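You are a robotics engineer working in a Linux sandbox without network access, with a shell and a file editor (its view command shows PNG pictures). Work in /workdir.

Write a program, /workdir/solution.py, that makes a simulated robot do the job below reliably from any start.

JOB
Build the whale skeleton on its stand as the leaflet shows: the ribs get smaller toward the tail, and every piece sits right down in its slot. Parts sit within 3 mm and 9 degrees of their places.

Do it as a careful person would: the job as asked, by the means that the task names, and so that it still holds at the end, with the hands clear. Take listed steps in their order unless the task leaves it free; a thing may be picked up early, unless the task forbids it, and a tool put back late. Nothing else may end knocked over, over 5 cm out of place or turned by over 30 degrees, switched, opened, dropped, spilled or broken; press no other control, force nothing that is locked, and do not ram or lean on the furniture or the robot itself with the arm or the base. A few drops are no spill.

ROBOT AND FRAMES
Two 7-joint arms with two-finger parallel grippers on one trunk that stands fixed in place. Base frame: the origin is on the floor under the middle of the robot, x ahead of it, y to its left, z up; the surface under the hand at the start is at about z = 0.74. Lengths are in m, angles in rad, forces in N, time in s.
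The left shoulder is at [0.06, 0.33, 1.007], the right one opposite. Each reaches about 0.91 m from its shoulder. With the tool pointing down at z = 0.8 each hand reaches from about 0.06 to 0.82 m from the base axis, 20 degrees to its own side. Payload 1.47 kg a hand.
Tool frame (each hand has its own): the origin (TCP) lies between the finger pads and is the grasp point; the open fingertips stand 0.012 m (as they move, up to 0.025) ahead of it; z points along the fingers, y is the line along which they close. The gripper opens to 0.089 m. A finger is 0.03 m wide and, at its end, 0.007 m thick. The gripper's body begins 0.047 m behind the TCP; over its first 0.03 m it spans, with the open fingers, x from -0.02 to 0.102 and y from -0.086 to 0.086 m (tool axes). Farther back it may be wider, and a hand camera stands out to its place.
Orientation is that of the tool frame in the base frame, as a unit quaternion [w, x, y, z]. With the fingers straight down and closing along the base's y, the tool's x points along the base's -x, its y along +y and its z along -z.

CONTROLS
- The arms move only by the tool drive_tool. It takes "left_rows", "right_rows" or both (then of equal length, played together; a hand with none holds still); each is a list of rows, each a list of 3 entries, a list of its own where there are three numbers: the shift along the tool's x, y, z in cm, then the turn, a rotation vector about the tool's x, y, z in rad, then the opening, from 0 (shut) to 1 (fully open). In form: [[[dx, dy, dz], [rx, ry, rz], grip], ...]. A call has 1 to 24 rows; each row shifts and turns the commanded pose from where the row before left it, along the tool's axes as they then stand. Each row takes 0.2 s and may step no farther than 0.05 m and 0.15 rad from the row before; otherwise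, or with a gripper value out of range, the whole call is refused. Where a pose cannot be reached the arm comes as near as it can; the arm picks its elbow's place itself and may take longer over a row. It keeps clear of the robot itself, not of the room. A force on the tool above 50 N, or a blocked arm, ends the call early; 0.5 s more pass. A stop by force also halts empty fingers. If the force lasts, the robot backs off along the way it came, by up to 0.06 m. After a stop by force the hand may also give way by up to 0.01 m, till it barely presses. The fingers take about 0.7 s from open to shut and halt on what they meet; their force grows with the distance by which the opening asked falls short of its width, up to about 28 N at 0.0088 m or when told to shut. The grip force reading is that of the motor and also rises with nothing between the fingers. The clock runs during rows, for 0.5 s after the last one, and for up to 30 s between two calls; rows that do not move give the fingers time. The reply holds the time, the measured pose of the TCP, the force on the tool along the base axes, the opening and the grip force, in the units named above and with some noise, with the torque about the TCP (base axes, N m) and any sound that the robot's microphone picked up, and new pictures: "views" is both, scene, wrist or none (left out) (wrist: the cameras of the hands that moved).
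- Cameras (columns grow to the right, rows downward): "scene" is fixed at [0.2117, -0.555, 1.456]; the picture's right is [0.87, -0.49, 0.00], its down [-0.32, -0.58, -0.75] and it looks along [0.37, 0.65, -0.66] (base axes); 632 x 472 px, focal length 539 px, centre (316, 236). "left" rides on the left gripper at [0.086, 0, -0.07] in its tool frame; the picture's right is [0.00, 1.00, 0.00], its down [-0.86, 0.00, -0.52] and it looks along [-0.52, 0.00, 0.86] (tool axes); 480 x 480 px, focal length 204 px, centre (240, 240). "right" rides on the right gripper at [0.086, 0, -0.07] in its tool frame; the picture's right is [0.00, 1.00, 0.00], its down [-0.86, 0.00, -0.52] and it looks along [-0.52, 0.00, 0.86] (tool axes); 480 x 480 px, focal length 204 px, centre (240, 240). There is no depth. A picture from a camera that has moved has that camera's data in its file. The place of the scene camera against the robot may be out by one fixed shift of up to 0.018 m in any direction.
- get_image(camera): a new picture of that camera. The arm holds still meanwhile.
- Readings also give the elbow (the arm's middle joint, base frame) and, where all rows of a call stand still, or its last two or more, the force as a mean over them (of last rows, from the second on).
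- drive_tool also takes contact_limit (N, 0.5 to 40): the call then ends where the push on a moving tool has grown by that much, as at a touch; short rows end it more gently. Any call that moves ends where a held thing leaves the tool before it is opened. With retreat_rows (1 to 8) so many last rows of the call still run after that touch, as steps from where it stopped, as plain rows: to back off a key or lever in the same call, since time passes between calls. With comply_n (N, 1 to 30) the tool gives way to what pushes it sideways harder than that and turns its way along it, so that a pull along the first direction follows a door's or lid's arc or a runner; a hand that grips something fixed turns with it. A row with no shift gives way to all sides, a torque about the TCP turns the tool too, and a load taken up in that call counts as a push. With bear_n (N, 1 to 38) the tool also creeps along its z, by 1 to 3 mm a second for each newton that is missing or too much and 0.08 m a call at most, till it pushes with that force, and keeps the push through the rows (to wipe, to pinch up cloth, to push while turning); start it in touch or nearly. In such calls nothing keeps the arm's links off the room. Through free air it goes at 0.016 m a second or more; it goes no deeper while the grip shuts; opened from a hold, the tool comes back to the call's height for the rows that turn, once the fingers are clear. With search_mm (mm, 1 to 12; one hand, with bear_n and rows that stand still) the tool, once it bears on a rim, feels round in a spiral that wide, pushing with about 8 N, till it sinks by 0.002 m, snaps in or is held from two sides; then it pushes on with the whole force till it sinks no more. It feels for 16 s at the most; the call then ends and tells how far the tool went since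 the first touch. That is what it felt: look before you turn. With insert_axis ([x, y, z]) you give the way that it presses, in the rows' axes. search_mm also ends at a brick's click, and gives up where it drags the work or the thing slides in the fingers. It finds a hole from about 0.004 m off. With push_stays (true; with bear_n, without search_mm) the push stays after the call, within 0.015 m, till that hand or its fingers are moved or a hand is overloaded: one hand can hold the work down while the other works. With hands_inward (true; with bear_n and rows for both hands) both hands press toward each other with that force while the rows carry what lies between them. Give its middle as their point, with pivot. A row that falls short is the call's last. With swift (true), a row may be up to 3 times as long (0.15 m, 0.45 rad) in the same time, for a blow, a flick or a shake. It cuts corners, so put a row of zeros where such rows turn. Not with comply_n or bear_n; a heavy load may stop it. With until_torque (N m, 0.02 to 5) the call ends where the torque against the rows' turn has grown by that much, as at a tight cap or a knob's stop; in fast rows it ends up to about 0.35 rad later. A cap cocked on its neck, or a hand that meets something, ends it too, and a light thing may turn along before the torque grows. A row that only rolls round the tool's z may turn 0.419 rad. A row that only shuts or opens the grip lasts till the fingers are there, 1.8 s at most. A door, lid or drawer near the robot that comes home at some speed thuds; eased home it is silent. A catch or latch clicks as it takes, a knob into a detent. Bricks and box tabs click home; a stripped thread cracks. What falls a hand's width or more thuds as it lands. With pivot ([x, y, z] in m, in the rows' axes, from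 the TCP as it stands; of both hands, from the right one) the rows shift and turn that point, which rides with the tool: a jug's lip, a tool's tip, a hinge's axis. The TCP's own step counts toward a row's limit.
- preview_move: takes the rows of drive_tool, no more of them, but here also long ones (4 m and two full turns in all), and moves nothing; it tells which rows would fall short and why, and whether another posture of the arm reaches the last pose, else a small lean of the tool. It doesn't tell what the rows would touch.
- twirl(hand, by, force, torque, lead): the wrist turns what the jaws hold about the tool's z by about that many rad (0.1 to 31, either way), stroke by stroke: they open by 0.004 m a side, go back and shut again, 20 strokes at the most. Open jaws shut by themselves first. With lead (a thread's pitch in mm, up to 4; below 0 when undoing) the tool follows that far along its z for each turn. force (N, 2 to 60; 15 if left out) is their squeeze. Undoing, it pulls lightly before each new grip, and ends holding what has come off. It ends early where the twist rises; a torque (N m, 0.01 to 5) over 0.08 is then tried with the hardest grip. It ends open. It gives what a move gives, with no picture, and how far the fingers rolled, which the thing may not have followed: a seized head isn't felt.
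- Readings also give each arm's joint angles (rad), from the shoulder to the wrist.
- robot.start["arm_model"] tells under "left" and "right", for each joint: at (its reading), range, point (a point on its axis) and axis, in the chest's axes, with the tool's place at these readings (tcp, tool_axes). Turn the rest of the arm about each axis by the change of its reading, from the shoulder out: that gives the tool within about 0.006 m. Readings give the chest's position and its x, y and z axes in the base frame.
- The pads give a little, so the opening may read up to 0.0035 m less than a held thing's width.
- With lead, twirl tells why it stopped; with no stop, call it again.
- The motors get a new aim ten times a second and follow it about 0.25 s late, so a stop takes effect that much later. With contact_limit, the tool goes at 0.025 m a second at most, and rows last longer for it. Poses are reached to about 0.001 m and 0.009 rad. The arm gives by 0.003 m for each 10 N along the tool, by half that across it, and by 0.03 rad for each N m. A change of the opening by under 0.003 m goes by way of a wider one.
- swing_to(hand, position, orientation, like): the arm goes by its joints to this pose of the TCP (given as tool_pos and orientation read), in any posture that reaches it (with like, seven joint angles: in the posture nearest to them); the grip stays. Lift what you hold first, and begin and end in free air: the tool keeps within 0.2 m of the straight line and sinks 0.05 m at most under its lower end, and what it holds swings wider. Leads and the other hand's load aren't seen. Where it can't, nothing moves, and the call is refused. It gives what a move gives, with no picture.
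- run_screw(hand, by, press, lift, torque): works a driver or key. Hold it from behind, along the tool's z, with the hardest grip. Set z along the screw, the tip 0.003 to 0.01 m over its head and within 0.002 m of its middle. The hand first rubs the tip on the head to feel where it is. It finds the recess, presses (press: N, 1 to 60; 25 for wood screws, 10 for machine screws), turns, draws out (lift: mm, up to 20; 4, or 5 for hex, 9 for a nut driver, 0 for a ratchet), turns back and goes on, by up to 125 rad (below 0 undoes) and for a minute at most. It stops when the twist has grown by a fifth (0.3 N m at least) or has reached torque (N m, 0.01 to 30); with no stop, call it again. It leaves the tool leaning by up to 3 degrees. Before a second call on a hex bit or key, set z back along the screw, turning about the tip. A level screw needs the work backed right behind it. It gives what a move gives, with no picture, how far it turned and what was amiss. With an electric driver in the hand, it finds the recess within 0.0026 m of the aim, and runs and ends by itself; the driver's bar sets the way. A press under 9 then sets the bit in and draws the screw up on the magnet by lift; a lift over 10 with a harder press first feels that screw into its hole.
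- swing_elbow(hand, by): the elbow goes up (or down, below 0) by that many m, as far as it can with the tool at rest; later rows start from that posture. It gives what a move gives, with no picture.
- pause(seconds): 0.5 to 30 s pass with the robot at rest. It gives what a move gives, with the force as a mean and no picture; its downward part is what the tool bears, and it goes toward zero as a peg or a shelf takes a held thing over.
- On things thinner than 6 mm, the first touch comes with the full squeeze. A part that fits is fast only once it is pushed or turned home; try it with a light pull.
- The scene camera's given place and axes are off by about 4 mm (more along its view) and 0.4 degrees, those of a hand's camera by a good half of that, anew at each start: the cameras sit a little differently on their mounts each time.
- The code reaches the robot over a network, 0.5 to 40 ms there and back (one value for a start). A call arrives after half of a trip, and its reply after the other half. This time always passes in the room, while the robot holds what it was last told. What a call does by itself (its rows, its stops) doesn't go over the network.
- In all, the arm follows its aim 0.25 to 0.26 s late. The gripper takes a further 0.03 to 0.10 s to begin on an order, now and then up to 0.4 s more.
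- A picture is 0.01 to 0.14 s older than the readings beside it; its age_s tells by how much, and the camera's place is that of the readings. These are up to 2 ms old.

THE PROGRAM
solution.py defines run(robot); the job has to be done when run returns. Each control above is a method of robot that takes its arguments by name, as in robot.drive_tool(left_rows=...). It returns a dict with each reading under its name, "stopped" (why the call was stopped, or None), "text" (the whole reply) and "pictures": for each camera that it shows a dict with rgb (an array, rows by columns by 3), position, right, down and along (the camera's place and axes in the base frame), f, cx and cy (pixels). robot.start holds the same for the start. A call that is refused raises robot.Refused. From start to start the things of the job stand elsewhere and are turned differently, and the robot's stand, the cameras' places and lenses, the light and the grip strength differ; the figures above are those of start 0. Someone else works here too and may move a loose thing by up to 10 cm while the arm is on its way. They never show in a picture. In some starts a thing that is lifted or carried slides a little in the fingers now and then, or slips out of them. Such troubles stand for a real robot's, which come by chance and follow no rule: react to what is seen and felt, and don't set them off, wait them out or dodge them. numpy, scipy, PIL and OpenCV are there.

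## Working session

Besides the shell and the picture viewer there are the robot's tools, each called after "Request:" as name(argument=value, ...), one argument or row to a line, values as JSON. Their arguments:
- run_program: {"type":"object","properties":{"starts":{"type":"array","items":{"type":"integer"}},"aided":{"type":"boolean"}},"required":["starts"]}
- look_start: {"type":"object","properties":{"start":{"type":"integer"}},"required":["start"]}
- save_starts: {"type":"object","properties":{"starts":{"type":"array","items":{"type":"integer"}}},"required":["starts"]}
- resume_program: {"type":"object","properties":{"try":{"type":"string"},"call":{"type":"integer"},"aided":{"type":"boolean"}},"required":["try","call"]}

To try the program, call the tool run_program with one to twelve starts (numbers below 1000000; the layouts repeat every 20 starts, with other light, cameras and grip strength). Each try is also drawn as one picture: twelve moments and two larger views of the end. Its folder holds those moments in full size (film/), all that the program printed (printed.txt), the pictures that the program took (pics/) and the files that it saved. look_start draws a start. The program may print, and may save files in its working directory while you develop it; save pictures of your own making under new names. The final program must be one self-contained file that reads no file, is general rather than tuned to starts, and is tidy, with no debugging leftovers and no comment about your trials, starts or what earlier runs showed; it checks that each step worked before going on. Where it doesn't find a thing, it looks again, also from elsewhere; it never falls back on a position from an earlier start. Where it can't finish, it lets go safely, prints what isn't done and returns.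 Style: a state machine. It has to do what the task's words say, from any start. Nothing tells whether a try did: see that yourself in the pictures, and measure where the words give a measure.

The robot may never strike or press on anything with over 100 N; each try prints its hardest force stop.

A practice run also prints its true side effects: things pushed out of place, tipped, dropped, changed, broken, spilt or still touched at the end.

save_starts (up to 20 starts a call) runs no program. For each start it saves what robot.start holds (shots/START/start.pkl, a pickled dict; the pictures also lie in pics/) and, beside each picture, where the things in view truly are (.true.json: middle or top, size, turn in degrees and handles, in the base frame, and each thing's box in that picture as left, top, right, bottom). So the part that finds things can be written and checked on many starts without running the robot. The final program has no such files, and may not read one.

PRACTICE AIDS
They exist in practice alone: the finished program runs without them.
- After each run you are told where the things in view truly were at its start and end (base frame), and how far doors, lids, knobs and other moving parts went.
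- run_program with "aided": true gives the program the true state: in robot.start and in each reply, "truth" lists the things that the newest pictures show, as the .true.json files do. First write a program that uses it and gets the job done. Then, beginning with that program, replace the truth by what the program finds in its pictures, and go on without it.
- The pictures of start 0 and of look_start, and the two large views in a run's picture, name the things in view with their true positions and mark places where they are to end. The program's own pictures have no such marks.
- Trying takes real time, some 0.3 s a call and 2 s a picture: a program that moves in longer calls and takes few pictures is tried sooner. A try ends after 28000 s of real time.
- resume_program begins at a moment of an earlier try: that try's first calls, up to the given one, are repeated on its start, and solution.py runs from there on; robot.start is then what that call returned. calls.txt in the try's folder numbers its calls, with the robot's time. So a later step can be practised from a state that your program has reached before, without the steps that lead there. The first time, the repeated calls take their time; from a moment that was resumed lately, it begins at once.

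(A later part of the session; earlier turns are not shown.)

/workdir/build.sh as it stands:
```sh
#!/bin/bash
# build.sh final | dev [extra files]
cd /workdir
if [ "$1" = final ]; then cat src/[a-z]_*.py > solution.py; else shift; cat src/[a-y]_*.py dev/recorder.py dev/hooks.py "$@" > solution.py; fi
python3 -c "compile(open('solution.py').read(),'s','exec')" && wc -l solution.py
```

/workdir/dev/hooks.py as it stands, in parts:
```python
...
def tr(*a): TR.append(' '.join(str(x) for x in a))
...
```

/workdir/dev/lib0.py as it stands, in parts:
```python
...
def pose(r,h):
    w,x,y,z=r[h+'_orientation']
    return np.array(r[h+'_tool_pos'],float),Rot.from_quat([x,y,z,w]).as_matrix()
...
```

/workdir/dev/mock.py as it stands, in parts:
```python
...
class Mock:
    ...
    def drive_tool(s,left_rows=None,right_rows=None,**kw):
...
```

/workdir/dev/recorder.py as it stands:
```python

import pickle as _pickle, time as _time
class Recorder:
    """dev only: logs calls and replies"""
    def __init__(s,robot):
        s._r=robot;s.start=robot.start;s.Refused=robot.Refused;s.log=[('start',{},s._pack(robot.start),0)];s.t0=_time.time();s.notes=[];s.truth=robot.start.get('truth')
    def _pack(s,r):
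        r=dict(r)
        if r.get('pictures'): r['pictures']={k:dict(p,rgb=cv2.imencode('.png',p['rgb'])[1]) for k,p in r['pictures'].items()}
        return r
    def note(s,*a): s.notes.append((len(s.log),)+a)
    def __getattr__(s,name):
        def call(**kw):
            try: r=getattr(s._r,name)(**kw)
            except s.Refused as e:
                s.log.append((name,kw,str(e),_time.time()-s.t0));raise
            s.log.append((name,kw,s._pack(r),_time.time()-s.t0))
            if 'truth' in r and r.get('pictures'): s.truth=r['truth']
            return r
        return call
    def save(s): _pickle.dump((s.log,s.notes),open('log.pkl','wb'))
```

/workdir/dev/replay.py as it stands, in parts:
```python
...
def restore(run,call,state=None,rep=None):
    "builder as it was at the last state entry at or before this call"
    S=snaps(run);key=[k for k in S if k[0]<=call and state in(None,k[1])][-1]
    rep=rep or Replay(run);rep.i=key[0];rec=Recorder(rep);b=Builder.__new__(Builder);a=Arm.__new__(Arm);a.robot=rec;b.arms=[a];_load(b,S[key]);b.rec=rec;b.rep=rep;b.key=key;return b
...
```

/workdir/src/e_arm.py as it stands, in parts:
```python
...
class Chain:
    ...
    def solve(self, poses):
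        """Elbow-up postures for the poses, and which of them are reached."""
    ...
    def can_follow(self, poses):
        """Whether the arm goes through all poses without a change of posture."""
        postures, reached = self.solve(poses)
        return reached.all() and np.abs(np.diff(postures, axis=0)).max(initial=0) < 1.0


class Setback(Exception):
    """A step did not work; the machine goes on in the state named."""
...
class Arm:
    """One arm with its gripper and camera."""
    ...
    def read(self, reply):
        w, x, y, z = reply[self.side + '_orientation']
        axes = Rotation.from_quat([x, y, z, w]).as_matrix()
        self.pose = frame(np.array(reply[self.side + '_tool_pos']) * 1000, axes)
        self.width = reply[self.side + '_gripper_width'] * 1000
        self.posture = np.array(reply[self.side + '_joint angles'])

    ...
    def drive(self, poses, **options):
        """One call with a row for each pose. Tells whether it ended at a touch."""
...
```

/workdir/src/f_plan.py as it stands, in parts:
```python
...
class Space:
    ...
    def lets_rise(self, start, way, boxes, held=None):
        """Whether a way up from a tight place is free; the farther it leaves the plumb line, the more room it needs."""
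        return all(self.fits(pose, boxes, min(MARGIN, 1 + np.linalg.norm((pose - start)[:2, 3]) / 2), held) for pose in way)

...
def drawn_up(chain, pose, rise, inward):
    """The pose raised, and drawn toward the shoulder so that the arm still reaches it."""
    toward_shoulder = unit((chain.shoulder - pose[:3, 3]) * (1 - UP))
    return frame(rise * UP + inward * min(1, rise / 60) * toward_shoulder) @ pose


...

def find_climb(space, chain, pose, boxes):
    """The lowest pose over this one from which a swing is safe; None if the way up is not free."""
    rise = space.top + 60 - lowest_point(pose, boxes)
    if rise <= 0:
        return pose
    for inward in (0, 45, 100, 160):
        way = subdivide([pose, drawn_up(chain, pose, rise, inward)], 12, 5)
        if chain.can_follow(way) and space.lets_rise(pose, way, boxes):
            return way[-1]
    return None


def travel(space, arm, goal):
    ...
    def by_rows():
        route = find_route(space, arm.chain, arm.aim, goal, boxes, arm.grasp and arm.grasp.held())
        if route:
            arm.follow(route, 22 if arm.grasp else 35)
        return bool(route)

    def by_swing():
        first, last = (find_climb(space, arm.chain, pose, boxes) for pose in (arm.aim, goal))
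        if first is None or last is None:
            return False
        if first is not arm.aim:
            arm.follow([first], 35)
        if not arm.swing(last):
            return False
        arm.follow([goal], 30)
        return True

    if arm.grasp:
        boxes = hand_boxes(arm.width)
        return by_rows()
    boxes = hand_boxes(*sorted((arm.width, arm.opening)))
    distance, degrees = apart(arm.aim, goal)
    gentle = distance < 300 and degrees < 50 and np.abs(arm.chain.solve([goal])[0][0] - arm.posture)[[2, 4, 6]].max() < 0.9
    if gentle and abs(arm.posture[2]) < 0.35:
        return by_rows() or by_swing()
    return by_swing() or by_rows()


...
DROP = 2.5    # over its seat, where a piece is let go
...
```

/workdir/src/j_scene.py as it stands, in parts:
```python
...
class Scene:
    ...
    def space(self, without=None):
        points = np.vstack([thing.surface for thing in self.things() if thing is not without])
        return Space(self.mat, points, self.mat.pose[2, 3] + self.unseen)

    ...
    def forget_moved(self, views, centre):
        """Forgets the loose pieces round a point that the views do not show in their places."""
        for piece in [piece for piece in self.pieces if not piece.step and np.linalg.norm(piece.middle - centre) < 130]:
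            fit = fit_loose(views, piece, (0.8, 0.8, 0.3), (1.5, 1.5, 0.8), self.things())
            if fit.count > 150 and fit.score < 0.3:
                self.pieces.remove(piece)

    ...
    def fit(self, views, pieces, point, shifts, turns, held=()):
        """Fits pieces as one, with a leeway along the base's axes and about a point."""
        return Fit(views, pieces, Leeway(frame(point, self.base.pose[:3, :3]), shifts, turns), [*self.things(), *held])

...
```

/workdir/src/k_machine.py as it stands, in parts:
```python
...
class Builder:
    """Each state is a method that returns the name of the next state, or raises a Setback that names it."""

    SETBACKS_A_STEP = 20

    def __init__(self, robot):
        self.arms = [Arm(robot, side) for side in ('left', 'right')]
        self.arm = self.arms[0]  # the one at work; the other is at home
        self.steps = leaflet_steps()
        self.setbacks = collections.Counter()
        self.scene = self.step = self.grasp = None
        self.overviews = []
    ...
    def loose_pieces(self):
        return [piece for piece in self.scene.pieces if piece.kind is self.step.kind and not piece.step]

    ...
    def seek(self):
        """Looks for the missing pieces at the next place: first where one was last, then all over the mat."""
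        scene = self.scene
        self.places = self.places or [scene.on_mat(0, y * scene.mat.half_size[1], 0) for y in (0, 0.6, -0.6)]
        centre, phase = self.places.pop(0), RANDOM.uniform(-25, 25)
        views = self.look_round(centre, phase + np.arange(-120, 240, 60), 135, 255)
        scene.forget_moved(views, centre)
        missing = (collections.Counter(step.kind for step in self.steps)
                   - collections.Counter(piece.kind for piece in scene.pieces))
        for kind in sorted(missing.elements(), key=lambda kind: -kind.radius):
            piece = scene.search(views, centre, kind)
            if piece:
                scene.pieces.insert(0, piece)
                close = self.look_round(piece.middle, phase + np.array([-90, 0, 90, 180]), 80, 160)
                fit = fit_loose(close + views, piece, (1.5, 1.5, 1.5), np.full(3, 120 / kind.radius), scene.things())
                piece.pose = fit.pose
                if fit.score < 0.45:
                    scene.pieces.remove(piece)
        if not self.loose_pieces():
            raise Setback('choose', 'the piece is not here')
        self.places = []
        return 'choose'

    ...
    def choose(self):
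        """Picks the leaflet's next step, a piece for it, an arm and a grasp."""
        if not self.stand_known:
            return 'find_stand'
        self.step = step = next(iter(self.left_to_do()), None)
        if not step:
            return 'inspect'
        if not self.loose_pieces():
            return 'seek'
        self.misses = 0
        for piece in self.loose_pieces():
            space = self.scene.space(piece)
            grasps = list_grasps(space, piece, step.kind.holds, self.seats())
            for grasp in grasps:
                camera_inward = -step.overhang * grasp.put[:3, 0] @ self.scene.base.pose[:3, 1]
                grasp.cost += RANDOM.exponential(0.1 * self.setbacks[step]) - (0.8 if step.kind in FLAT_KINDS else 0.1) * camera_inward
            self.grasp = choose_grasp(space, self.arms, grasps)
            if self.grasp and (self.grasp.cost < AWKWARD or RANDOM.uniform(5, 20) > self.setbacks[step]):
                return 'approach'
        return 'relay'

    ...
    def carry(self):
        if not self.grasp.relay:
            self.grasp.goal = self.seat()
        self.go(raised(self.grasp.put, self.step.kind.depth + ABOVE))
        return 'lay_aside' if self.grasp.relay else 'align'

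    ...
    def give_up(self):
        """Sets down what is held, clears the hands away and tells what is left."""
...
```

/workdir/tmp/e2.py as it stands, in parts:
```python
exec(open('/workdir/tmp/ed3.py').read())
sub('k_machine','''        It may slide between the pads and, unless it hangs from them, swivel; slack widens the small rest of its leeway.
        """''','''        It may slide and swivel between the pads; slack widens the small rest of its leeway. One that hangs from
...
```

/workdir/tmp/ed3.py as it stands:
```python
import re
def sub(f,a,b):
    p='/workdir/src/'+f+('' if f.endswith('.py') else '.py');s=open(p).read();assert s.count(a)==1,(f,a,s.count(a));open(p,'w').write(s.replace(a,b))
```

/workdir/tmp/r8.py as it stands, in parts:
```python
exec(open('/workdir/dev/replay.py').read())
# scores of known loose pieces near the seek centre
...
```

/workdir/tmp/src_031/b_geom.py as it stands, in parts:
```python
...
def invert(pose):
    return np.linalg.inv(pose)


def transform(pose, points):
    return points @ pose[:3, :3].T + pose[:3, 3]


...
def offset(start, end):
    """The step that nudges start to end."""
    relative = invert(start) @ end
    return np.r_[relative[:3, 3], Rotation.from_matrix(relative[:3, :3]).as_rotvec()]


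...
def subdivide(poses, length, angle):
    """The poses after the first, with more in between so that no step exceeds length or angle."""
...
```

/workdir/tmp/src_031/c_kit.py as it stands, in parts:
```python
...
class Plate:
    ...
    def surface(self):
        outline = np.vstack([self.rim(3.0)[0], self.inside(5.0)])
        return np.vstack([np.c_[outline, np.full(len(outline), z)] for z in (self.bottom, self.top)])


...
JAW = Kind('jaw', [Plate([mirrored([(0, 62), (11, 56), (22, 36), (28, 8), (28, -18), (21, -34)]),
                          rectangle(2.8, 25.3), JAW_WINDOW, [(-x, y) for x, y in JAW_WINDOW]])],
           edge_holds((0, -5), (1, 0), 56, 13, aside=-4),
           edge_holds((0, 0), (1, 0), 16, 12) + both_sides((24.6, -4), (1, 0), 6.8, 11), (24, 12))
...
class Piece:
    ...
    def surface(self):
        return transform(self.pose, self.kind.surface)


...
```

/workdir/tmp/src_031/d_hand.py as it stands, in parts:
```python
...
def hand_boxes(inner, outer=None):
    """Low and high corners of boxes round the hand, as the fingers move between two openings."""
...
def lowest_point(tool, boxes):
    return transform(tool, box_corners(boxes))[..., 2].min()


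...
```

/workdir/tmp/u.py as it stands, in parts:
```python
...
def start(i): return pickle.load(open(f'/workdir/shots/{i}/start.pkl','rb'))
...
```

```bash
cd /workdir && cat > tmp/e3.py <<'EOF'
exec(open('/workdir/tmp/ed3.py').read())
sub('j_scene',"fit.count > 150 and fit.score < 0.3","fit.count > 150 and fit.score < 0.4")
sub('k_machine','''        if not self.loose_pieces():
            raise Setback('choose', 'the piece is not here')
''','''        if len(scene.pieces) < len(self.steps):
            raise Setback('choose', 'a piece is still missing')
''')
EOF
python3 tmp/e3.py && cat > dev/drops.py <<'EOF'

def wanted(step): return step.on_spine
def dev_setup(b,rec):
    b.SETBACKS_A_STEP=14
    rng=np.random.default_rng(int(abs(sum(rec.start['left_joint angles'])+sum(rec.start['left_force'])*7+sum(rec.start['right_force'])*3)*1e4))
    done=set();fuse=[None];carry=b.carry;drive=Arm.drive;give_up=b.give_up
    def c():
        if b.step not in done and not b.grasp.relay:
            done.add(b.step)
            if wanted(b.step,rng): fuse[0]=int(rng.integers(2,14))
        try: return carry()
        finally: fuse[0]=None
    def d(a,poses,**o):
        if fuse[0] is None: return drive(a,poses,**o)
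        k=max(0,min(fuse[0],len(poses)-7));fuse[0]=None;poses=poses[:k+4]
        st=[offset(p,q) for p,q in zip([a.aim]+poses,poses)]
        rows=[[(s[:3]/10).tolist(),s[3:].tolist(),0. if i<k else min(1,(a.grasp.width+10)/89)] for i,s in enumerate(st)]
        a.read(a.robot.drive_tool(**{a.side+'_rows':rows}));a.aim=a.pose;a.opening=a.grasp.width+10
        raise Setback('dropped',f'TEST DROP at row {k}')
    skipped=set();loose=b.loose_pieces;todo=b.left_to_do
    b.loose_pieces=lambda:[p for p in loose() if not hasattr(p,'dead')];b.left_to_do=lambda:[s for s in todo() if s not in skipped]
    def g():
        if b.step and b.step.on_spine and not b.arm.grasp and b.presses<4:
            print('SKIP',b.step.name);tr('SKIP',b.step.name);skipped.add(b.step)
            skipped.update(s for s in todo() if s.kind is b.step.kind)
            if b.step.kind is JAW: skipped.add(b.steps[-1])
            b.places=[];return 'choose'
        return give_up()
    ch=b.choose;seen=set()
    def choose():
        for p in b.scene.pieces:
            q=invert(b.scene.base.pose)@p.pose;m=transform(q,p.kind.middle)
            if p not in seen and seen and not p.step: tr(f'   LIES {p.kind.name} at {m} tilt {np.degrees(np.arccos(min(1,abs(q[2,2])))):.0f} up {q[2,1]:.2f} low {p.surface[:,2].min()-b.scene.mat.pose[2,3]:.1f}')
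        seen.update(b.scene.pieces)
        return ch()
    b.carry=c;Arm.drive=d;b.give_up=g;b.choose=choose
    insp=b.inspect;b.inspect=lambda:'end' if skipped else insp()
EOF
echo "def wanted(step,rng): return rng.random()<0.45" > tmp/want.py && ./build.sh dev dev/drops.py tmp/want.py && python3 dev/mock.py 0 2>&1 | tail -5 | cut -c1-160
```

```text
2220 solution.py
  fluke                         right  cost  0.32 lean   0   0 yaw   143   143 open 46 tool [ 24.   -12.    20.55] t 607
  jaw                           right  cost -0.36 lean  15  15 yaw   -90   -90 open 70 tool [  0.   -12.52  12.61] t 636
  skull                         left   cost -0.80 lean   0   0 yaw   -90   -90 open 68 tool [  0.   -13.    14.17] t 670
The whale is built.
start 0 (500, 150) sim 751 calls 406 pics 140 swings 53 near 315 cpu 32
```

Request:
run_program(
  starts=[101,104,109,116],
)

```text
start 101: the program did not end by itself; ended at 7723 s after 6467 calls; force stops 0; side effects: whale bone3 on the floor; whale bone4 on the floor; whale spine is still touched; picture: runs/032_start101/film.png
truly, at the start (base frame, m): stand leg middle [0.54, 0.12, 0.807], turned -90.0 degrees; stand leg middle [0.54, 0.045, 0.807], turned -90.0 degrees; whale spine middle [0.6, -0.035, 0.771], turned -90.0 degrees; flipper piece middle [0.54, -0.13, 0.787], turned -90.0 degrees; large rib middle [0.34, 0.3, 0.797], turned -90.0 degrees; large rib middle [0.42, 0.21, 0.797], turned -90.0 degrees; large rib middle [0.5, 0.3, 0.797], turned -90.0 degrees; medium rib middle [0.42, 0.305, 0.789], turned -90.0 degrees; medium rib middle [0.5, 0.205, 0.789], turned -90.0 degrees; small rib middle [0.34, 0.205, 0.781], turned -90.0 degrees; small rib middle [0.58, 0.26, 0.781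], turned -90.0 degrees; wide tail bone middle [0.33, 0.11, 0.772], turned -90.0 degrees; wide tail bone middle [0.33, -0.04, 0.772], turned -90.0 degrees; wide tail bone middle [0.33, -0.115, 0.772], turned -90.0 degrees; narrow tail bone middle [0.33, 0.035, 0.768], turned -90.0 degrees; narrow tail bone middle [0.33, -0.185, 0.768], turned -90.0 degrees
truly, at the end (base frame, m): stand leg middle [0.435, -0.103, 0.817], turned 180.0 degrees; stand leg middle [0.252, -0.144, 0.755], turned -35.0 degrees; whale spine middle [0.251, -0.224, 0.755], turned -46.0 degrees; flipper piece middle [0.54, -0.13, 0.787], turned -90.0 degrees; large rib middle [0.22, -0.06, 0.048], turned 46.0 degrees; large rib middle [0.105, -0.388, 0.002], turned -150.0 degrees; large rib middle [0.253, 0.427, 0.002], turned 16.0 degrees; medium rib middle [0.234, -0.218, 0.752], turned -164.0 degrees; medium rib middle [0.398, -0.258, 0.751], turned -137.0 degrees; small rib middle [0.34, 0.205, 0.781], turned -90.0 degrees; small rib middle [0.58, 0.26, 0.781], turned -90.0 degrees; wide tail bone middle [0.33, 0.11, 0.772], turned -90.0 degrees; wide tail bone middle [0.33, -0.04, 0.772], turned -90.0 degrees; wide tail bone middle [0.33, -0.091, 0.773], turned -90.0 degrees; narrow tail bone middle [0.33, 0.035, 0.768], turned -90.0 degrees; narrow tail bone middle [0.33, -0.185, 0.768], turned -90.0 degrees
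t level
SKIP medium rib in notch 6
medium rib in notch 6, find_stand: the spine is not level
SKIP medium rib in notch 6
medium rib in notch 6, find_stand: the spine is not level
SKIP medium rib in notch 6
medium rib in notch 6, find_stand: the spine is not level
SKIP medium rib in notch 6
medium rib in notch 6, find_stand: the spine is not level
SKIP medium rib in notch 6
medium rib in notch 6, find_stand: the spine is not level
SKIP medium rib in notch 6
medium rib in notch 6, find_stand: the spine is not level
SKIP medium rib in notch 6
medium rib in notch 6, find_stand: the spine is not level
SKIP medium rib in notch 6
medium rib in notch 6, find_stand: the spine is not level
SKIP medium rib in notch 6
medium rib in notch 6, find_stand: the spine is not level
SKIP medium rib in notch 6
medium rib in notch 6, find_stand: the spine is not level
SKIP medium rib in notch 6
medium rib in notch 6, find_stand: the spine is not level
SKIP medium rib in notch 6
medium rib in notch 6, find_stand: the spine is not level
SKIP medium rib in notch 6
medium rib in notch 6, find_stand: the spine is not level
SKIP medium rib in notch 6
medium rib in notch 6, find_stand: the spine is not level
SKIP medium rib in notch 6
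medium rib in notch 6, find_stand: the spine is not level
SKIP medium rib in notch 6
medium rib in notch 6, find_stand: the spine is not level
SKIP medium rib in notch 6
medium rib in notch 6, find_stand: the spine is not level
SKIP medium rib in notch 6
medium rib in notch 6, find_stand: the spine is not level
SKIP medium rib in notch 6
medium rib in notch 6, find_stand: the spine is not level
SKIP medium rib in notch 6
medium rib in notch 6, find_stand: the spine is not level
SKIP medium rib in notch 6
medium rib in notch 6, find_stand: the spine is not level
SKIP medium rib in notch 6
medium rib in notch 6, find_stand: the spine is not level
SKIP medium rib in notch 6
medium rib in notch 6, find_stand: the spine is not level
SKIP medium rib in notch 6
medium rib in notch 6, find_stand: the spine is not level
SKIP medium rib in notch 6
medium rib in notch 6, find_stand: the spine is not level
SKIP medium rib in notch 6
medium rib in notch 6, find_stand: the spine is not level
SKIP medium rib in notch 6
medium rib in notch 6, find_stand: the spine is not level
SKIP medium rib in notch 6
medium rib in notch 6, find_stand: the spine is not level
SKIP medium rib in notch 6
medium rib in notch 6, find_stand: the spine is not level
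SKIP medium rib in notch 6

start 104: the program ran to its end; ended at 1805 s after 1121 calls; force stops 0; side effects: none; picture: runs/032_start104/film.png
truly, at the start (base frame, m): stand leg middle [0.64, 0.17, 0.807], turned -90.0 degrees; stand leg middle [0.64, 0.095, 0.807], turned -90.0 degrees; whale spine middle [0.7, 0.015, 0.771], turned -90.0 degrees; flipper piece middle [0.64, -0.08, 0.787], turned -90.0 degrees; large rib middle [0.44, 0.35, 0.797], turned -90.0 degrees; large rib middle [0.52, 0.26, 0.797], turned -90.0 degrees; large rib middle [0.6, 0.35, 0.797], turned -90.0 degrees; medium rib middle [0.52, 0.355, 0.789], turned -90.0 degrees; medium rib middle [0.6, 0.255, 0.789], turned -90.0 degrees; small rib middle [0.44, 0.255, 0.781], turned -90.0 degrees; small rib middle [0.68, 0.31, 0.781], turned -90.0 degrees; wide tail bone middle [0.43, 0.16, 0.772], turned -90.0 degrees; wide tail bone middle [0.43, 0.01, 0.772], turned -90.0 degrees; wide tail bone middle [0.43, -0.065, 0.772], turned -90.0 degrees; narrow tail bone middle [0.43, 0.085, 0.768], turned -90.0 degrees; narrow tail bone middle [0.43, -0.135, 0.768], turned -90.0 degrees
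truly, at the end (base frame, m): stand leg middle [0.535, -0.053, 0.817], turned -180.0 degrees; stand leg middle [0.535, 0.073, 0.817], turned 180.0 degrees; whale spine middle [0.535, 0.015, 0.861], turned -90.0 degrees; flipper piece middle [0.535, 0.1, 0.854], turned 180.0 degrees; large rib middle [0.535, 0.064, 0.853], turned 0.0 degrees; large rib middle [0.535, 0.046, 0.854], turned 180.0 degrees; large rib middle [0.535, 0.082, 0.851], turned 180.0 degrees; medium rib middle [0.535, 0.01, 0.864], turned 0.0 degrees; medium rib middle [0.535, 0.028, 0.863], turned 0.0 degrees; small rib middle [0.535, -0.026, 0.87], turned 180.0 degrees; small rib middle [0.535, -0.008, 0.871], turned 0.0 degrees; wide tail bone middle [0.535, -0.044, 0.88], turned 0.0 degrees; wide tail bone middle [0.535, -0.062, 0.878], turned -180.0 degrees; wide tail bone middle [0.535, -0.08, 0.875], turned 180.0 degrees; narrow tail bone middle [0.535, -0.116, 0.864], turned 1.0 degrees; narrow tail bone middle [0.535, -0.098, 0.868], turned -180.0 degrees
front leg, carry: TEST DROP at row 11
front leg, examine: the front leg is not in its seat
rear leg, carry: TEST DROP at row 2
rear leg, insert: the piece does not go in
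rear leg, insert: the piece does not go in
rear leg, insert: the piece does not go in
large rib in notch 4, carry: TEST DROP at row 11
large rib in notch 4, lay_aside: the piece is laid aside for a better grasp
small rib in notch 7, carry: TEST DROP at row 8
small rib in notch 8, lay_aside: the piece is laid aside for a better grasp
wide tail bone in notch 9, insert: the piece does not go in
narrow tail bone in notch 13, carry: TEST DROP at row 2
narrow tail bone in notch 13, lay_aside: the piece is laid aside for a better grasp
jaw, carry: TEST DROP at row 7
The whale is built.
calls 1122 real 2840

start 109: the program ran to its end; ended at 1928 s after 1046 calls; force stops 0; side effects: none; picture: runs/032_start109/film.png
truly, at the start (base frame, m): stand leg middle [0.59, 0.12, 0.807], turned -90.0 degrees; stand leg middle [0.59, 0.045, 0.807], turned -90.0 degrees; whale spine middle [0.65, -0.035, 0.771], turned -90.0 degrees; flipper piece middle [0.59, -0.13, 0.787], turned -90.0 degrees; large rib middle [0.39, 0.3, 0.797], turned -90.0 degrees; large rib middle [0.47, 0.21, 0.797], turned -90.0 degrees; large rib middle [0.55, 0.3, 0.797], turned -90.0 degrees; medium rib middle [0.47, 0.305, 0.789], turned -90.0 degrees; medium rib middle [0.55, 0.205, 0.789], turned -90.0 degrees; small rib middle [0.39, 0.205, 0.781], turned -90.0 degrees; small rib middle [0.63, 0.26, 0.781], turned -90.0 degrees; wide tail bone middle [0.38, 0.11, 0.772], turned -90.0 degrees; wide tail bone middle [0.38, -0.04, 0.772], turned -90.0 degrees; wide tail bone middle [0.38, -0.115, 0.772], turned -90.0 degrees; narrow tail bone middle [0.38, 0.035, 0.768], turned -90.0 degrees; narrow tail bone middle [0.38, -0.185, 0.768], turned -90.0 degrees
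truly, at the end (base frame, m): stand leg middle [0.485, -0.103, 0.817], turned 180.0 degrees; stand leg middle [0.485, 0.023, 0.817], turned -179.0 degrees; whale spine middle [0.485, -0.035, 0.861], turned -90.0 degrees; flipper piece middle [0.484, 0.05, 0.854], turned 0.0 degrees; large rib middle [0.485, -0.004, 0.855], turned 180.0 degrees; large rib middle [0.485, 0.014, 0.853], turned 0.0 degrees; large rib middle [0.485, 0.032, 0.851], turned -180.0 degrees; medium rib middle [0.484, -0.022, 0.863], turned 0.0 degrees; medium rib middle [0.484, -0.04, 0.864], turned 0.0 degrees; small rib middle [0.484, -0.076, 0.871], turned 0.0 degrees; small rib middle [0.485, -0.058, 0.871], turned 0.0 degrees; wide tail bone middle [0.484, -0.094, 0.88], turned -180.0 degrees; wide tail bone middle [0.485, -0.112, 0.878], turned 180.0 degrees; wide tail bone middle [0.42, -0.268, 0.751], turned 37.0 degrees; narrow tail bone middle [0.38, 0.035, 0.768], turned -90.0 degrees; narrow tail bone middle [0.38, -0.185, 0.768], turned -90.0 degrees
 there is no way home
wide tail bone in notch 11, seek: a piece is still missing
wide tail bone in notch 11, seek: a piece is still missing
wide tail bone in notch 11, seek: there is no way home
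wide tail bone in notch 11, seek: a piece is still missing
wide tail bone in notch 11, seek: a piece is still missing
wide tail bone in notch 11, seek: there is no way home
SKIP wide tail bone in notch 11
narrow tail bone in notch 12, approach: there is no way home
narrow tail bone in notch 12, approach: there is no way home
narrow tail bone in notch 12, approach: there is no way home
narrow tail bone in notch 12, approach: there is no way home
narrow tail bone in notch 12, approach: there is no way home
narrow tail bone in notch 12, approach: there is no way home
narrow tail bone in notch 12, approach: there is no way home
narrow tail bone in notch 12, approach: there is no way home
narrow tail bone in notch 12, approach: there is no way home
narrow tail bone in notch 12, approach: there is no way home
narrow tail bone in notch 12, approach: there is no way home
narrow tail bone in notch 12, approach: there is no way home
narrow tail bone in notch 12, approach: there is no way home
narrow tail bone in notch 12, approach: there is no way home
narrow tail bone in notch 12, approach: there is no way home
SKIP narrow tail bone in notch 12
fluke, approach: there is no way home
fluke, approach: there is no way home
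fluke, approach: there is no way home
fluke, approach: there is no way home
fluke, approach: there is no way home
fluke, approach: there is no way home
fluke, approach: there is no way home
fluke, approach: there is no way home
fluke, approach: there is no way home
fluke, approach: there is no way home
fluke, approach: there is no way home
fluke, approach: there is no way home
fluke, approach: there is no way home
fluke, approach: there is no way home
fluke, approach: there is no way home
SKIP fluke
jaw, approach: there is no way home
jaw, approach: there is no way home
jaw, approach: there is no way home
jaw, approach: there is no way home
jaw, approach: there is no way home
jaw, approach: there is no way home
jaw, approach: there is no way home
jaw, approach: there is no way home
jaw, approach: there is no way home
jaw, approach: there is no way home
jaw, approach: there is no way home
jaw, approach: there is no way home
jaw, approach: there is no way home
jaw, approach: there is no way home
jaw, approach: there is no way home
SKIP jaw
calls 1047 real 3582

start 116: the program ran to its end; ended at 570 s after 341 calls; force stops 0; side effects: none; picture: runs/032_start116/film.png
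truly, at the start (base frame, m): stand leg middle [0.64, 0.12, 0.807], turned -90.0 degrees; stand leg middle [0.64, 0.045, 0.807], turned -90.0 degrees; whale spine middle [0.7, -0.035, 0.771], turned -90.0 degrees; flipper piece middle [0.64, -0.13, 0.787], turned -90.0 degrees; large rib middle [0.44, 0.3, 0.797], turned -90.0 degrees; large rib middle [0.52, 0.21, 0.797], turned -90.0 degrees; large rib middle [0.6, 0.3, 0.797], turned -90.0 degrees; medium rib middle [0.52, 0.305, 0.789], turned -90.0 degrees; medium rib middle [0.6, 0.205, 0.789], turned -90.0 degrees; small rib middle [0.44, 0.205, 0.781], turned -90.0 degrees; small rib middle [0.68, 0.26, 0.781], turned -90.0 degrees; wide tail bone middle [0.43, 0.11, 0.772], turned -90.0 degrees; wide tail bone middle [0.43, -0.04, 0.772], turned -90.0 degrees; wide tail bone middle [0.43, -0.115, 0.772], turned -90.0 degrees; narrow tail bone middle [0.43, 0.035, 0.768], turned -90.0 degrees; narrow tail bone middle [0.43, -0.185, 0.768], turned -90.0 degrees
truly, at the end (base frame, m): stand leg middle [0.535, -0.103, 0.817], turned -180.0 degrees; stand leg middle [0.535, 0.023, 0.817], turned -180.0 degrees; whale spine middle [0.693, -0.032, 0.778], turned -90.0 degrees; flipper piece middle [0.64, -0.13, 0.787], turned -90.0 degrees; large rib middle [0.44, 0.3, 0.797], turned -90.0 degrees; large rib middle [0.52, 0.21, 0.797], turned -90.0 degrees; large rib middle [0.6, 0.3, 0.797], turned -90.0 degrees; medium rib middle [0.52, 0.305, 0.789], turned -90.0 degrees; medium rib middle [0.6, 0.205, 0.789], turned -90.0 degrees; small rib middle [0.44, 0.205, 0.781], turned -90.0 degrees; small rib middle [0.68, 0.26, 0.781], turned -90.0 degrees; wide tail bone middle [0.43, 0.11, 0.772], turned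 -90.0 degrees; wide tail bone middle [0.43, -0.04, 0.772], turned -90.0 degrees; wide tail bone middle [0.43, -0.115, 0.772], turned -90.0 degrees; narrow tail bone middle [0.43, 0.035, 0.768], turned -90.0 degrees; narrow tail bone middle [0.43, -0.185, 0.768], turned -90.0 degrees
spine, carry: TEST DROP at row 3
spine, dropped: the arm fell short
spine, insert: the piece does not go in
spine, insert: the piece does not go in
spine, insert: the piece does not go in
spine, insert: the piece does not go in
spine, insert: the piece does not go in
spine, align: the piece is not in the fingers as it should be
spine, insert: the piece does not go in
spine, insert: the piece does not go in
spine, insert: the piece does not go in
spine, insert: the piece does not go in
spine, insert: the piece does not go in
spine, insert: the piece does not go in
spine, insert: the piece does not go in
Not done: spine, large rib in notch 2, large rib in notch 3, large rib in notch 4, medium rib in notch 5, medium rib in notch 6, small rib in notch 7, small rib in notch 8, flipper piece in notch 1, wide tail bone in notch 9, wide tail bone in notch 10, wide tail bone in notch 11, narrow tail bone in notch 12, narrow tail bone in notch 13, fluke, jaw, skull
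calls 342 real 1188
```

```bash
cd /workdir && ./build.sh final && ls runs/032_start101 && uniq runs/032_start101/printed.txt | head -45 | cut -c1-110; echo ---109; uniq runs/032_start109/printed.txt | head -24 | cut -c1-110; n=$(grep -n "no way home" runs/032_start109/trace.txt | head -1 | cut -d: -f1); sed -n "$((n-14)),$((n+8))p" runs/032_start109/trace.txt | grep -v find_piece | cut -c1-190
```

```text
2094 solution.py
calls.txt
film
film.png
pics
printed.txt
solution.py
spine, carry: TEST DROP at row 11
spine, examine: the spine is not in its seat
large rib in notch 2, carry: TEST DROP at row 7
medium rib in notch 5, carry: TEST DROP at row 4
medium rib in notch 6, lay_aside: the piece is laid aside for a better grasp
medium rib in notch 6, carry: TEST DROP at row 12
medium rib in notch 6, lay_aside: the piece is laid aside for a better grasp
medium rib in notch 6, grip: the fingers did not get the piece
medium rib in notch 6, lay_aside: the piece is laid aside for a better grasp
medium rib in notch 6, align: the stand is not as it was
medium rib in notch 6, find_stand: the spine is not level
SKIP medium rib in notch 6
medium rib in notch 6, find_stand: the spine is not level
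SKIP medium rib in notch 6
medium rib in notch 6, find_stand: the spine is not level
SKIP medium rib in notch 6
medium rib in notch 6, find_stand: the spine is not level
SKIP medium rib in notch 6
medium rib in notch 6, find_stand: the spine is not level
SKIP medium rib in notch 6
medium rib in notch 6, find_stand: the spine is not level
SKIP medium rib in notch 6
medium rib in notch 6, find_stand: the spine is not level
SKIP medium rib in notch 6
medium rib in notch 6, find_stand: the spine is not level
SKIP medium rib in notch 6
medium rib in notch 6, find_stand: the spine is not level
SKIP medium rib in notch 6
medium rib in notch 6, find_stand: the spine is not level
SKIP medium rib in notch 6
medium rib in notch 6, find_stand: the spine is not level
SKIP medium rib in notch 6
medium rib in notch 6, find_stand: the spine is not level
SKIP medium rib in notch 6
medium rib in notch 6, find_stand: the spine is not level
SKIP medium rib in notch 6
medium rib in notch 6, find_stand: the spine is not level
SKIP medium rib in notch 6
medium rib in notch 6, find_stand: the spine is not level
SKIP medium rib in notch 6
medium rib in notch 6, find_stand: the spine is not level
SKIP medium rib in notch 6
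medium rib in notch 6, find_stand: the spine is not level
SKIP medium rib in notch 6
medium rib in notch 6, find_stand: the spine is not level
---109
front leg, carry: TEST DROP at row 2
large rib in notch 4, carry: TEST DROP at row 12
large rib in notch 4, lay_aside: the piece is laid aside for a better grasp
medium rib in notch 5, carry: TEST DROP at row 4
medium rib in notch 6, carry: TEST DROP at row 6
medium rib in notch 6, lay_aside: the piece is laid aside for a better grasp
small rib in notch 7, carry: TEST DROP at row 13
flipper piece in notch 1, carry: TEST DROP at row 11
flipper piece in notch 1, lay_aside: the piece is laid aside for a better grasp
wide tail bone in notch 9, carry: TEST DROP at row 5
wide tail bone in notch 11, carry: TEST DROP at row 5
wide tail bone in notch 11, lay_aside: the piece is laid aside for a better grasp
wide tail bone in notch 11, seek: there is no way home
wide tail bone in notch 11, seek: a piece is still missing
wide tail bone in notch 11, seek: there is no way home
wide tail bone in notch 11, seek: a piece is still missing
wide tail bone in notch 11, seek: there is no way home
wide tail bone in notch 11, seek: a piece is still missing
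wide tail bone in notch 11, seek: there is no way home
wide tail bone in notch 11, seek: a piece is still missing
wide tail bone in notch 11, seek: there is no way home
SKIP wide tail bone in notch 11
narrow tail bone in notch 12, approach: there is no way home
SKIP narrow tail bone in notch 12
      fit seek         wide tail  v8 s 0.98 n630  [ 0.16  0.15 -0.16] [-0.39  0.75  0.31]
   LIES wide tail bone at [-91.6  -19.23 -12.32] tilt 17 up -0.24 low 0.5
[985 1642s] choose 
[985 1642s] relay wide tail bone in notch 11
[985 1642s] approach wide tail bone in notch 11
      left cost 0.95 lean 12 23 yaw -149 126 w 44 open 58 tool [  0.    -2.01 -22.14] at [393.01 -59.08 758.75]
    pic 991 l [391.3 -73.2 830.7] err [0.62 0.38 0.  ] w57.9
      fit approach     wide tail  v1 s 0.77 n102  [-0.04 -0.25 -0.01] [ 0.07 -0.02  0.01]
[991 1682s] grip 
[994 1686s] lift 
[995 1688s] carry 
[996 1693s] lay_aside 
   !! SETBACK the piece is laid aside for a better grasp -> seek tcp [ 407.9 -251.9  824.9] q [  44.   38.   18.   97.  -27.   26. -155.]
[999 1700s] seek 
   !! SETBACK there is no way home -> blocked tcp [ 407.9 -251.9  824.9] q [  44.   38.   18.   97.  -27.   26. -155.]
[999 1700s] blocked 
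[1001 1703s] choose 
[1001 1703s] seek 
   !! SETBACK a piece is still missing -> choose tcp [ 407.6 -251.4  849.9] q [  42.   36.   19.   97.  -26.   28. -157.]
[1001 1703s] choose 
[1001 1703s] seek 
   !! SETBACK a piece is still missing -> choose tcp [ 407.6 -251.4  849.9] q [  42.   36.   19.   97.  -26.   28. -157.]
[1001 1703s] choose 
```

```bash
cd /workdir && n=$(grep -n "TEST DROP" runs/032_start116/trace.txt | head -1 | cut -d: -f1); sed -n "$n,\$p" runs/032_start116/trace.txt | grep -v "find_piece\|follow_st\|  pic \|fit tilt" | head -48 | cut -c1-180; free -m | head -2; ps aux --sort=-%cpu | head -4 | cut -c1-150
```

```text
   !! SETBACK TEST DROP at row 3 -> dropped tcp [698.3 -34.1 913.8] q [ 25.  61.   1.  33.  -1.  87. -65.]
[117 207s] dropped 
   !! SETBACK the arm fell short -> blocked tcp [698.8 -34.3 929.3] q [ 25.  64.   1.  23.  -1.  92. -65.]
[119 209s] blocked 
[120 210s] choose 
[120 210s] seek 
      fit forget_moved flipper pi v4 s 0.82 n513  [-0.18  0.13 -0.22] [-0.03  0.32 -0.03]
      fit seek         spine      v8 s 0.60 n3517 [-0.26 -0.    0.4 ] [0.26 0.36 0.11]
   LIES spine at [157.76 -21.55   5.62] tilt 68 up 0.93 low 1.7
[158 274s] choose 
[158 274s] approach spine
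      right cost 0.70 lean 25 15 yaw 87 -90 w 5 open 19 tool [ 3.56 24.1   0.  ] at [693.04 -61.08 776.6 ]
      fit approach     spine      v2 s 0.59 n825  [ 0.02 -0.22 -0.16] [0.15 0.15 0.08]
[164 284s] grip 
[167 290s] lift 
      fit see_held     spine      v1 s 0.67 n400  [-0.2   0.03 -0.23] [ 0.07 -0.2  -0.03]
[169 292s] carry 
[171 302s] align 
      fit see_held     spine      v1 s 0.33 n373  [-0.05 -0.04  2.63] [-0.01  1.25 -0.05]
[172 302s] insert 
    [174] ledge 20 ok held-seat [-0.03 -0.32 21.96] -> [-0.43 -0.52 14.26] goal-seat [0. 0.]
    [176] ledge 12 ok held-seat [ 0.07  0.38 15.36] -> [ 0.47 -0.12 10.46] goal-seat [0. 0.]
    [178] ledge 8 MISS held-seat [ 0.47  0.08 10.36] -> [ 0.43 -0.06  6.86] goal-seat [0. 0.]
   !! SETBACK the piece does not go in -> align tcp [536.  -36.7 913.4] q [ 35.  15.  -8. 110.  22.  50. 103.]
[179 312s] align 
      fit see_held     spine      v1 s 0.39 n374  [ 0.5  -0.01 -0.71] [-0.04  1.09 -0.12]
[180 312s] insert 
    [183] ledge 20 ok held-seat [ 0.27  0.27 22.8 ] -> [-0.23 -0.43 14.3 ] goal-seat [0. 0.]
    [185] ledge 12 ok held-seat [-0.23  0.47 15.4 ] -> [ 0.47 -0.13 10.1 ] goal-seat [0. 0.]
    [187] ledge 8 MISS held-seat [ 0.47 -0.23 10.1 ] -> [-0.69 -0.29  7.2 ] goal-seat [0. 0.]
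   !! SETBACK the piece does not go in -> align tcp [534.9 -37.  910.8] q [ 34.  15.  -8. 111.  23.  49. 102.]
[188 323s] align 
      fit see_held     spine      v1 s 0.33 n375  [ 0.34 -0.02  0.66] [0.02 1.89 0.06]
[189 323s] insert 
    [191] ledge 20 ok held-seat [ 0.01 -0.95 22.63] -> [ 0.31 -1.95 14.33] goal-seat [ 0.01 -1.5 ]
    [193] ledge 12 ok held-seat [ 0.41 -1.95 14.43] -> [-0.59 -0.75 11.63] goal-seat [ 0.01 -1.5 ]
    [195] ledge 8 MISS held-seat [-0.07 -2.09 10.44] -> [ 0.78 -0.83  6.34] goal-seat [ 0.01 -1.5 ]
   !! SETBACK the piece does not go in -> align tcp [534.7 -39.2 912. ] q [ 33.  14.  -7. 112.  25.  48. 100.]
[196 334s] align 
      fit see_held     spine      v1 s 0.32 n369  [0.41 0.03 0.76] [ 0.05  2.59 -0.05]
[197 334s] insert 
    [199] ledge 20 ok held-seat [-0.45  1.31 21.76] -> [ 0.85  1.01 14.26] goal-seat [-0.   1.5]
    [202] ledge 12 ok held-seat [-0.15  1.21 14.46] -> [-0.75  1.61 10.56] goal-seat [-0.   1.5]
    [204] ledge 8 MISS held-seat [ 0.25  1.41 10.36] -> [0.67 1.53 4.46] goal-seat [-0.   1.5]
   !! SETBACK the piece does not go in -> align tcp [536.4 -36.1 913.9] q [ 32.  14.  -6. 112.  29.  48.  97.]
[205 346s] align 
      fit see_held     spine      v1 s 0.27 n365  [ 0.29 -0.03  0.76] [0.05 3.73 0.01]
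      fit see_held     spine      v1 s 0.26 n368  [ 0.45 -0.2   0.92] [0.26 3.91 0.  ]
               total        used        free      shared  buff/cache   available
Mem:            3987         384        3638          13         176        3602
USER       PID %CPU %MEM    VSZ   RSS TTY      STAT START   TIME COMMAND
root         1  0.2  0.3  67948 14224 ?        S<Ll Dec22   3:13 /process_api --firecracker-init --addr 0.0.0.0:2024 --max-ws-buffer-size 32768 --bloc
root      9600  0.0  0.0      0     0 ?        I    15:38   0:00 [kdamond.0]
```

```bash
cd /workdir && grep -h "^calls" runs/02[4589]_*/printed.txt runs/027*/printed.txt | tr '\n' ';'; echo; cat > tmp/r9.py <<'EOF'
exec(open('/workdir/dev/replay.py').read())
b=restore('032_start109',1001,'seek');a=b.arm;sp=b.scene.space();bx=hand_boxes(a.width);pose=a.aim
print(a.side,pose[:3,3],np.degrees(a.chain.solve([pose])[0]),a.chain.solve([pose])[1],np.degrees(a.chain.high))
rise=sp.top+60-lowest_point(pose,bx)
for inward in (0,45,100,160):
    way=subdivide([pose,drawn_up(a.chain,pose,rise,inward)],12,5);q,ok=a.chain.solve(way)
    print(inward,rise,ok*1,sp.lets_rise(pose,way,bx),np.degrees(q[-1]).round())
EOF
timeout 60 python3 tmp/r9.py; head -3 runs/032_start101/calls.txt | cut -c1-200; grep -n -i "stop\|thud\|sound" runs/032_start101/calls.txt | head -20 | cut -c1-170; ls runs/032_start101/pics | wc -l; ls runs/032_start101/film
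```

```text
calls 106 real 279;calls 635 real 1754;calls 643 real 1874;calls 562 real 1522;calls 573 real 1701;calls 572 real 1671;calls 582 real 1630;calls 614 real 1732;calls 578 real 1594;calls 568 real 1564;calls 604 real 1767;calls 577 real 1395;calls 554 real 1350;calls 598 real 1439;calls 584 real 1419;calls 598 real 1421;calls 581 real 1375;calls 582 real 1373;calls 660 real 1510;calls 582 real 1395;calls 57 real 226;calls 180 real 452;
left [ 406.48 -251.32  850.14] [[  59.5    33.81   -0.     98.17   -4.87   25.79 -170.47]] [False] [170.42 113.42 170.42 176.42 170.42 173.42 170.42]
0 139.6389051849917 [0 0 0 0 0 0 0 0 0 0 0 0] True [  60.   24.   -0.   89.   -3.   45. -172.]
45 139.6389051849917 [0 0 0 0 0 0 0 0 0 0 0 0 0] True [  60.   15.   -0.  102.   -3.   41. -172.]
100 139.6389051849917 [0 0 0 0 0 0 0 0 0 0 0 0 0 0 0] True [  60.    5.   -0.  115.   -4.   38. -172.]
160 139.6389051849917 [0 0 0 0 0 0 0 0 0 0 0 0 0 0 0 0 0 0] True [  60.   -6.   -0.  128.   -4.   36. -171.]
1 3.0 s swing_to
2 9.2 s swing_to
3 9.2 s get_image
3192
00_0s.png
01_137s.png
02_350s.png
03_819s.png
04_1251s.png
05_1903s.png
06_2874s.png
07_3532s.png
08_4338s.png
09_5331s.png
10_6550s.png
11_7723s.png
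```

View /workdir/runs/032_start101/film.png

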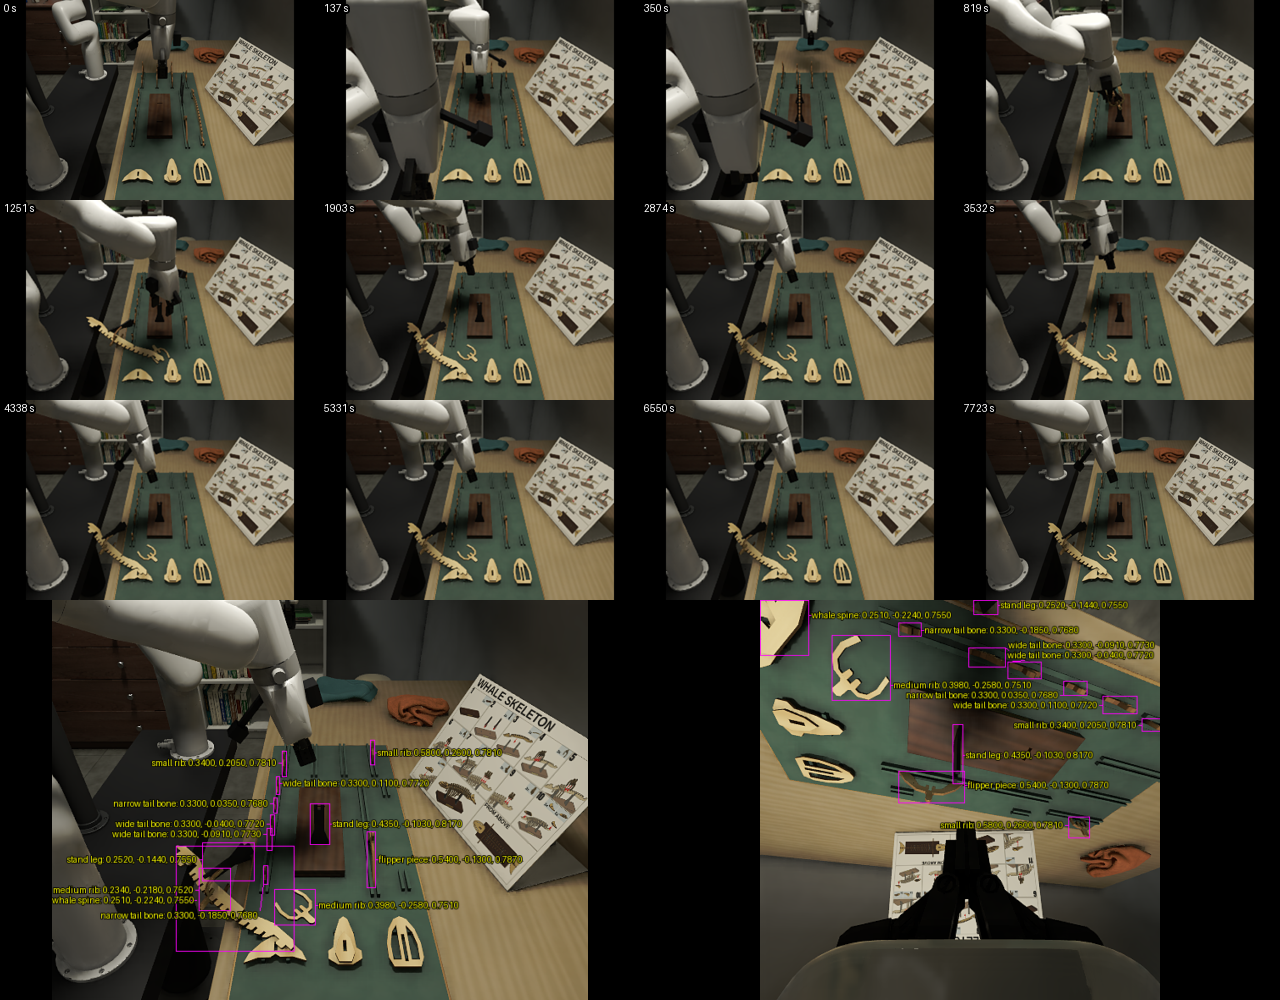

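```bash
cd /workdir && cat > tmp/e4.py <<'EOF'
exec(open('/workdir/tmp/ed3.py').read())
sub('f_plan','''def find_climb(space, chain, pose, boxes):
    """The lowest pose over this one from which a swing is safe; None if the way up is not free."""''',
'''def find_climb(space, chain, pose, boxes, any_posture=False):
    """The lowest pose over this one from which a swing is safe; None if the way up is not free."""''')
sub('f_plan',"if chain.can_follow(way) and space.lets_rise(pose, way, boxes):","if (any_posture or chain.can_follow(way)) and space.lets_rise(pose, way, boxes):")
sub('f_plan','''    def by_swing():
        first, last = (find_climb(space, arm.chain, pose, boxes) for pose in (arm.aim, goal))
''','''    def by_swing(any_posture=False):
        first, last = find_climb(space, arm.chain, arm.aim, boxes, any_posture), find_climb(space, arm.chain, goal, boxes)
''')
sub('f_plan','''        return by_rows() or by_swing()
    return by_swing() or by_rows()''','''        return by_rows() or by_swing(any_posture=True)
    return by_swing() or by_rows() or by_swing(any_posture=True)''')
sub('k_machine',"SETBACKS_A_STEP = 20","SETBACKS_A_STEP = 16")
sub('k_machine',"RANDOM.uniform(5, 20) > self.setbacks[step]","RANDOM.uniform(5, self.SETBACKS_A_STEP) > self.setbacks[step]")
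EOF
python3 tmp/e4.py && ./build.sh final; ls runs/032_start101/pics | sed -n '1,4p'; awk '$2>800 && $2<1260 && $4=="get_image"{printf "%s:%s ",$1,int($2)}' runs/032_start101/calls.txt | cut -c1-1500; echo; awk '$4=="get_image"{n++; if($2>800 && !a){a=n} if($2<1260){b=n}} END{print a,b}' runs/032_start101/calls.txt
```

```text
2094 solution.py
000_left.json
000_left.png
000_right.json
000_right.png
493:808 505:833 509:837 511:839 515:847 519:851 523:855 527:864 531:870 535:878 539:884 543:903 549:913 553:917 557:922 561:930 565:934 569:938 573:947 577:953 581:963 585:970 589:990 595:1000 599:1004 603:1008 607:1017 611:1021 615:1025 619:1034 623:1039 627:1047 631:1053 633:1069 639:1080 643:1084 647:1088 651:1097 653:1099 657:1103 661:1113 665:1119 669:1127 673:1133 677:1153 683:1163 687:1167 691:1172 695:1180 699:1184 703:1188 707:1197 711:1203 715:1211 719:1217 723:1238 729:1250 733:1254 737:1259 

125 183
```

```bash
cd /workdir && ls runs/032_start101/pics/*.png | sed -n '4,7p;130,131p'; cat > tmp/p1.py <<'EOF'
import glob,cv2,numpy as np
calls=[l.split() for l in open('/workdir/runs/032_start101/calls.txt') if 'get_image' in l]
fs=sorted(glob.glob('/workdir/runs/032_start101/pics/*.png'),key=lambda f:int(f.split('/')[-1].split('_')[0]))[3:]
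ims=[]
for k in range(124,184,2):
    im=cv2.resize((255*(cv2.imread(fs[k])/255.)**.65).astype(np.uint8),(240,240),interpolation=cv2.INTER_AREA);cv2.putText(im,f'{calls[k][0]} {calls[k][1]}',(3,232),0,.5,(0,255,255));ims.append(im)
cv2.imwrite('/workdir/tmp/a.png',np.vstack([np.hstack(ims[i:i+6]) for i in range(0,30,6)]))
EOF
python3 tmp/p1.py
```

```text
runs/032_start101/pics/004_left.png
runs/032_start101/pics/008_right.png
runs/032_start101/pics/012_right.png
runs/032_start101/pics/016_right.png
runs/032_start101/pics/1383_right.png
runs/032_start101/pics/1387_right.png
```

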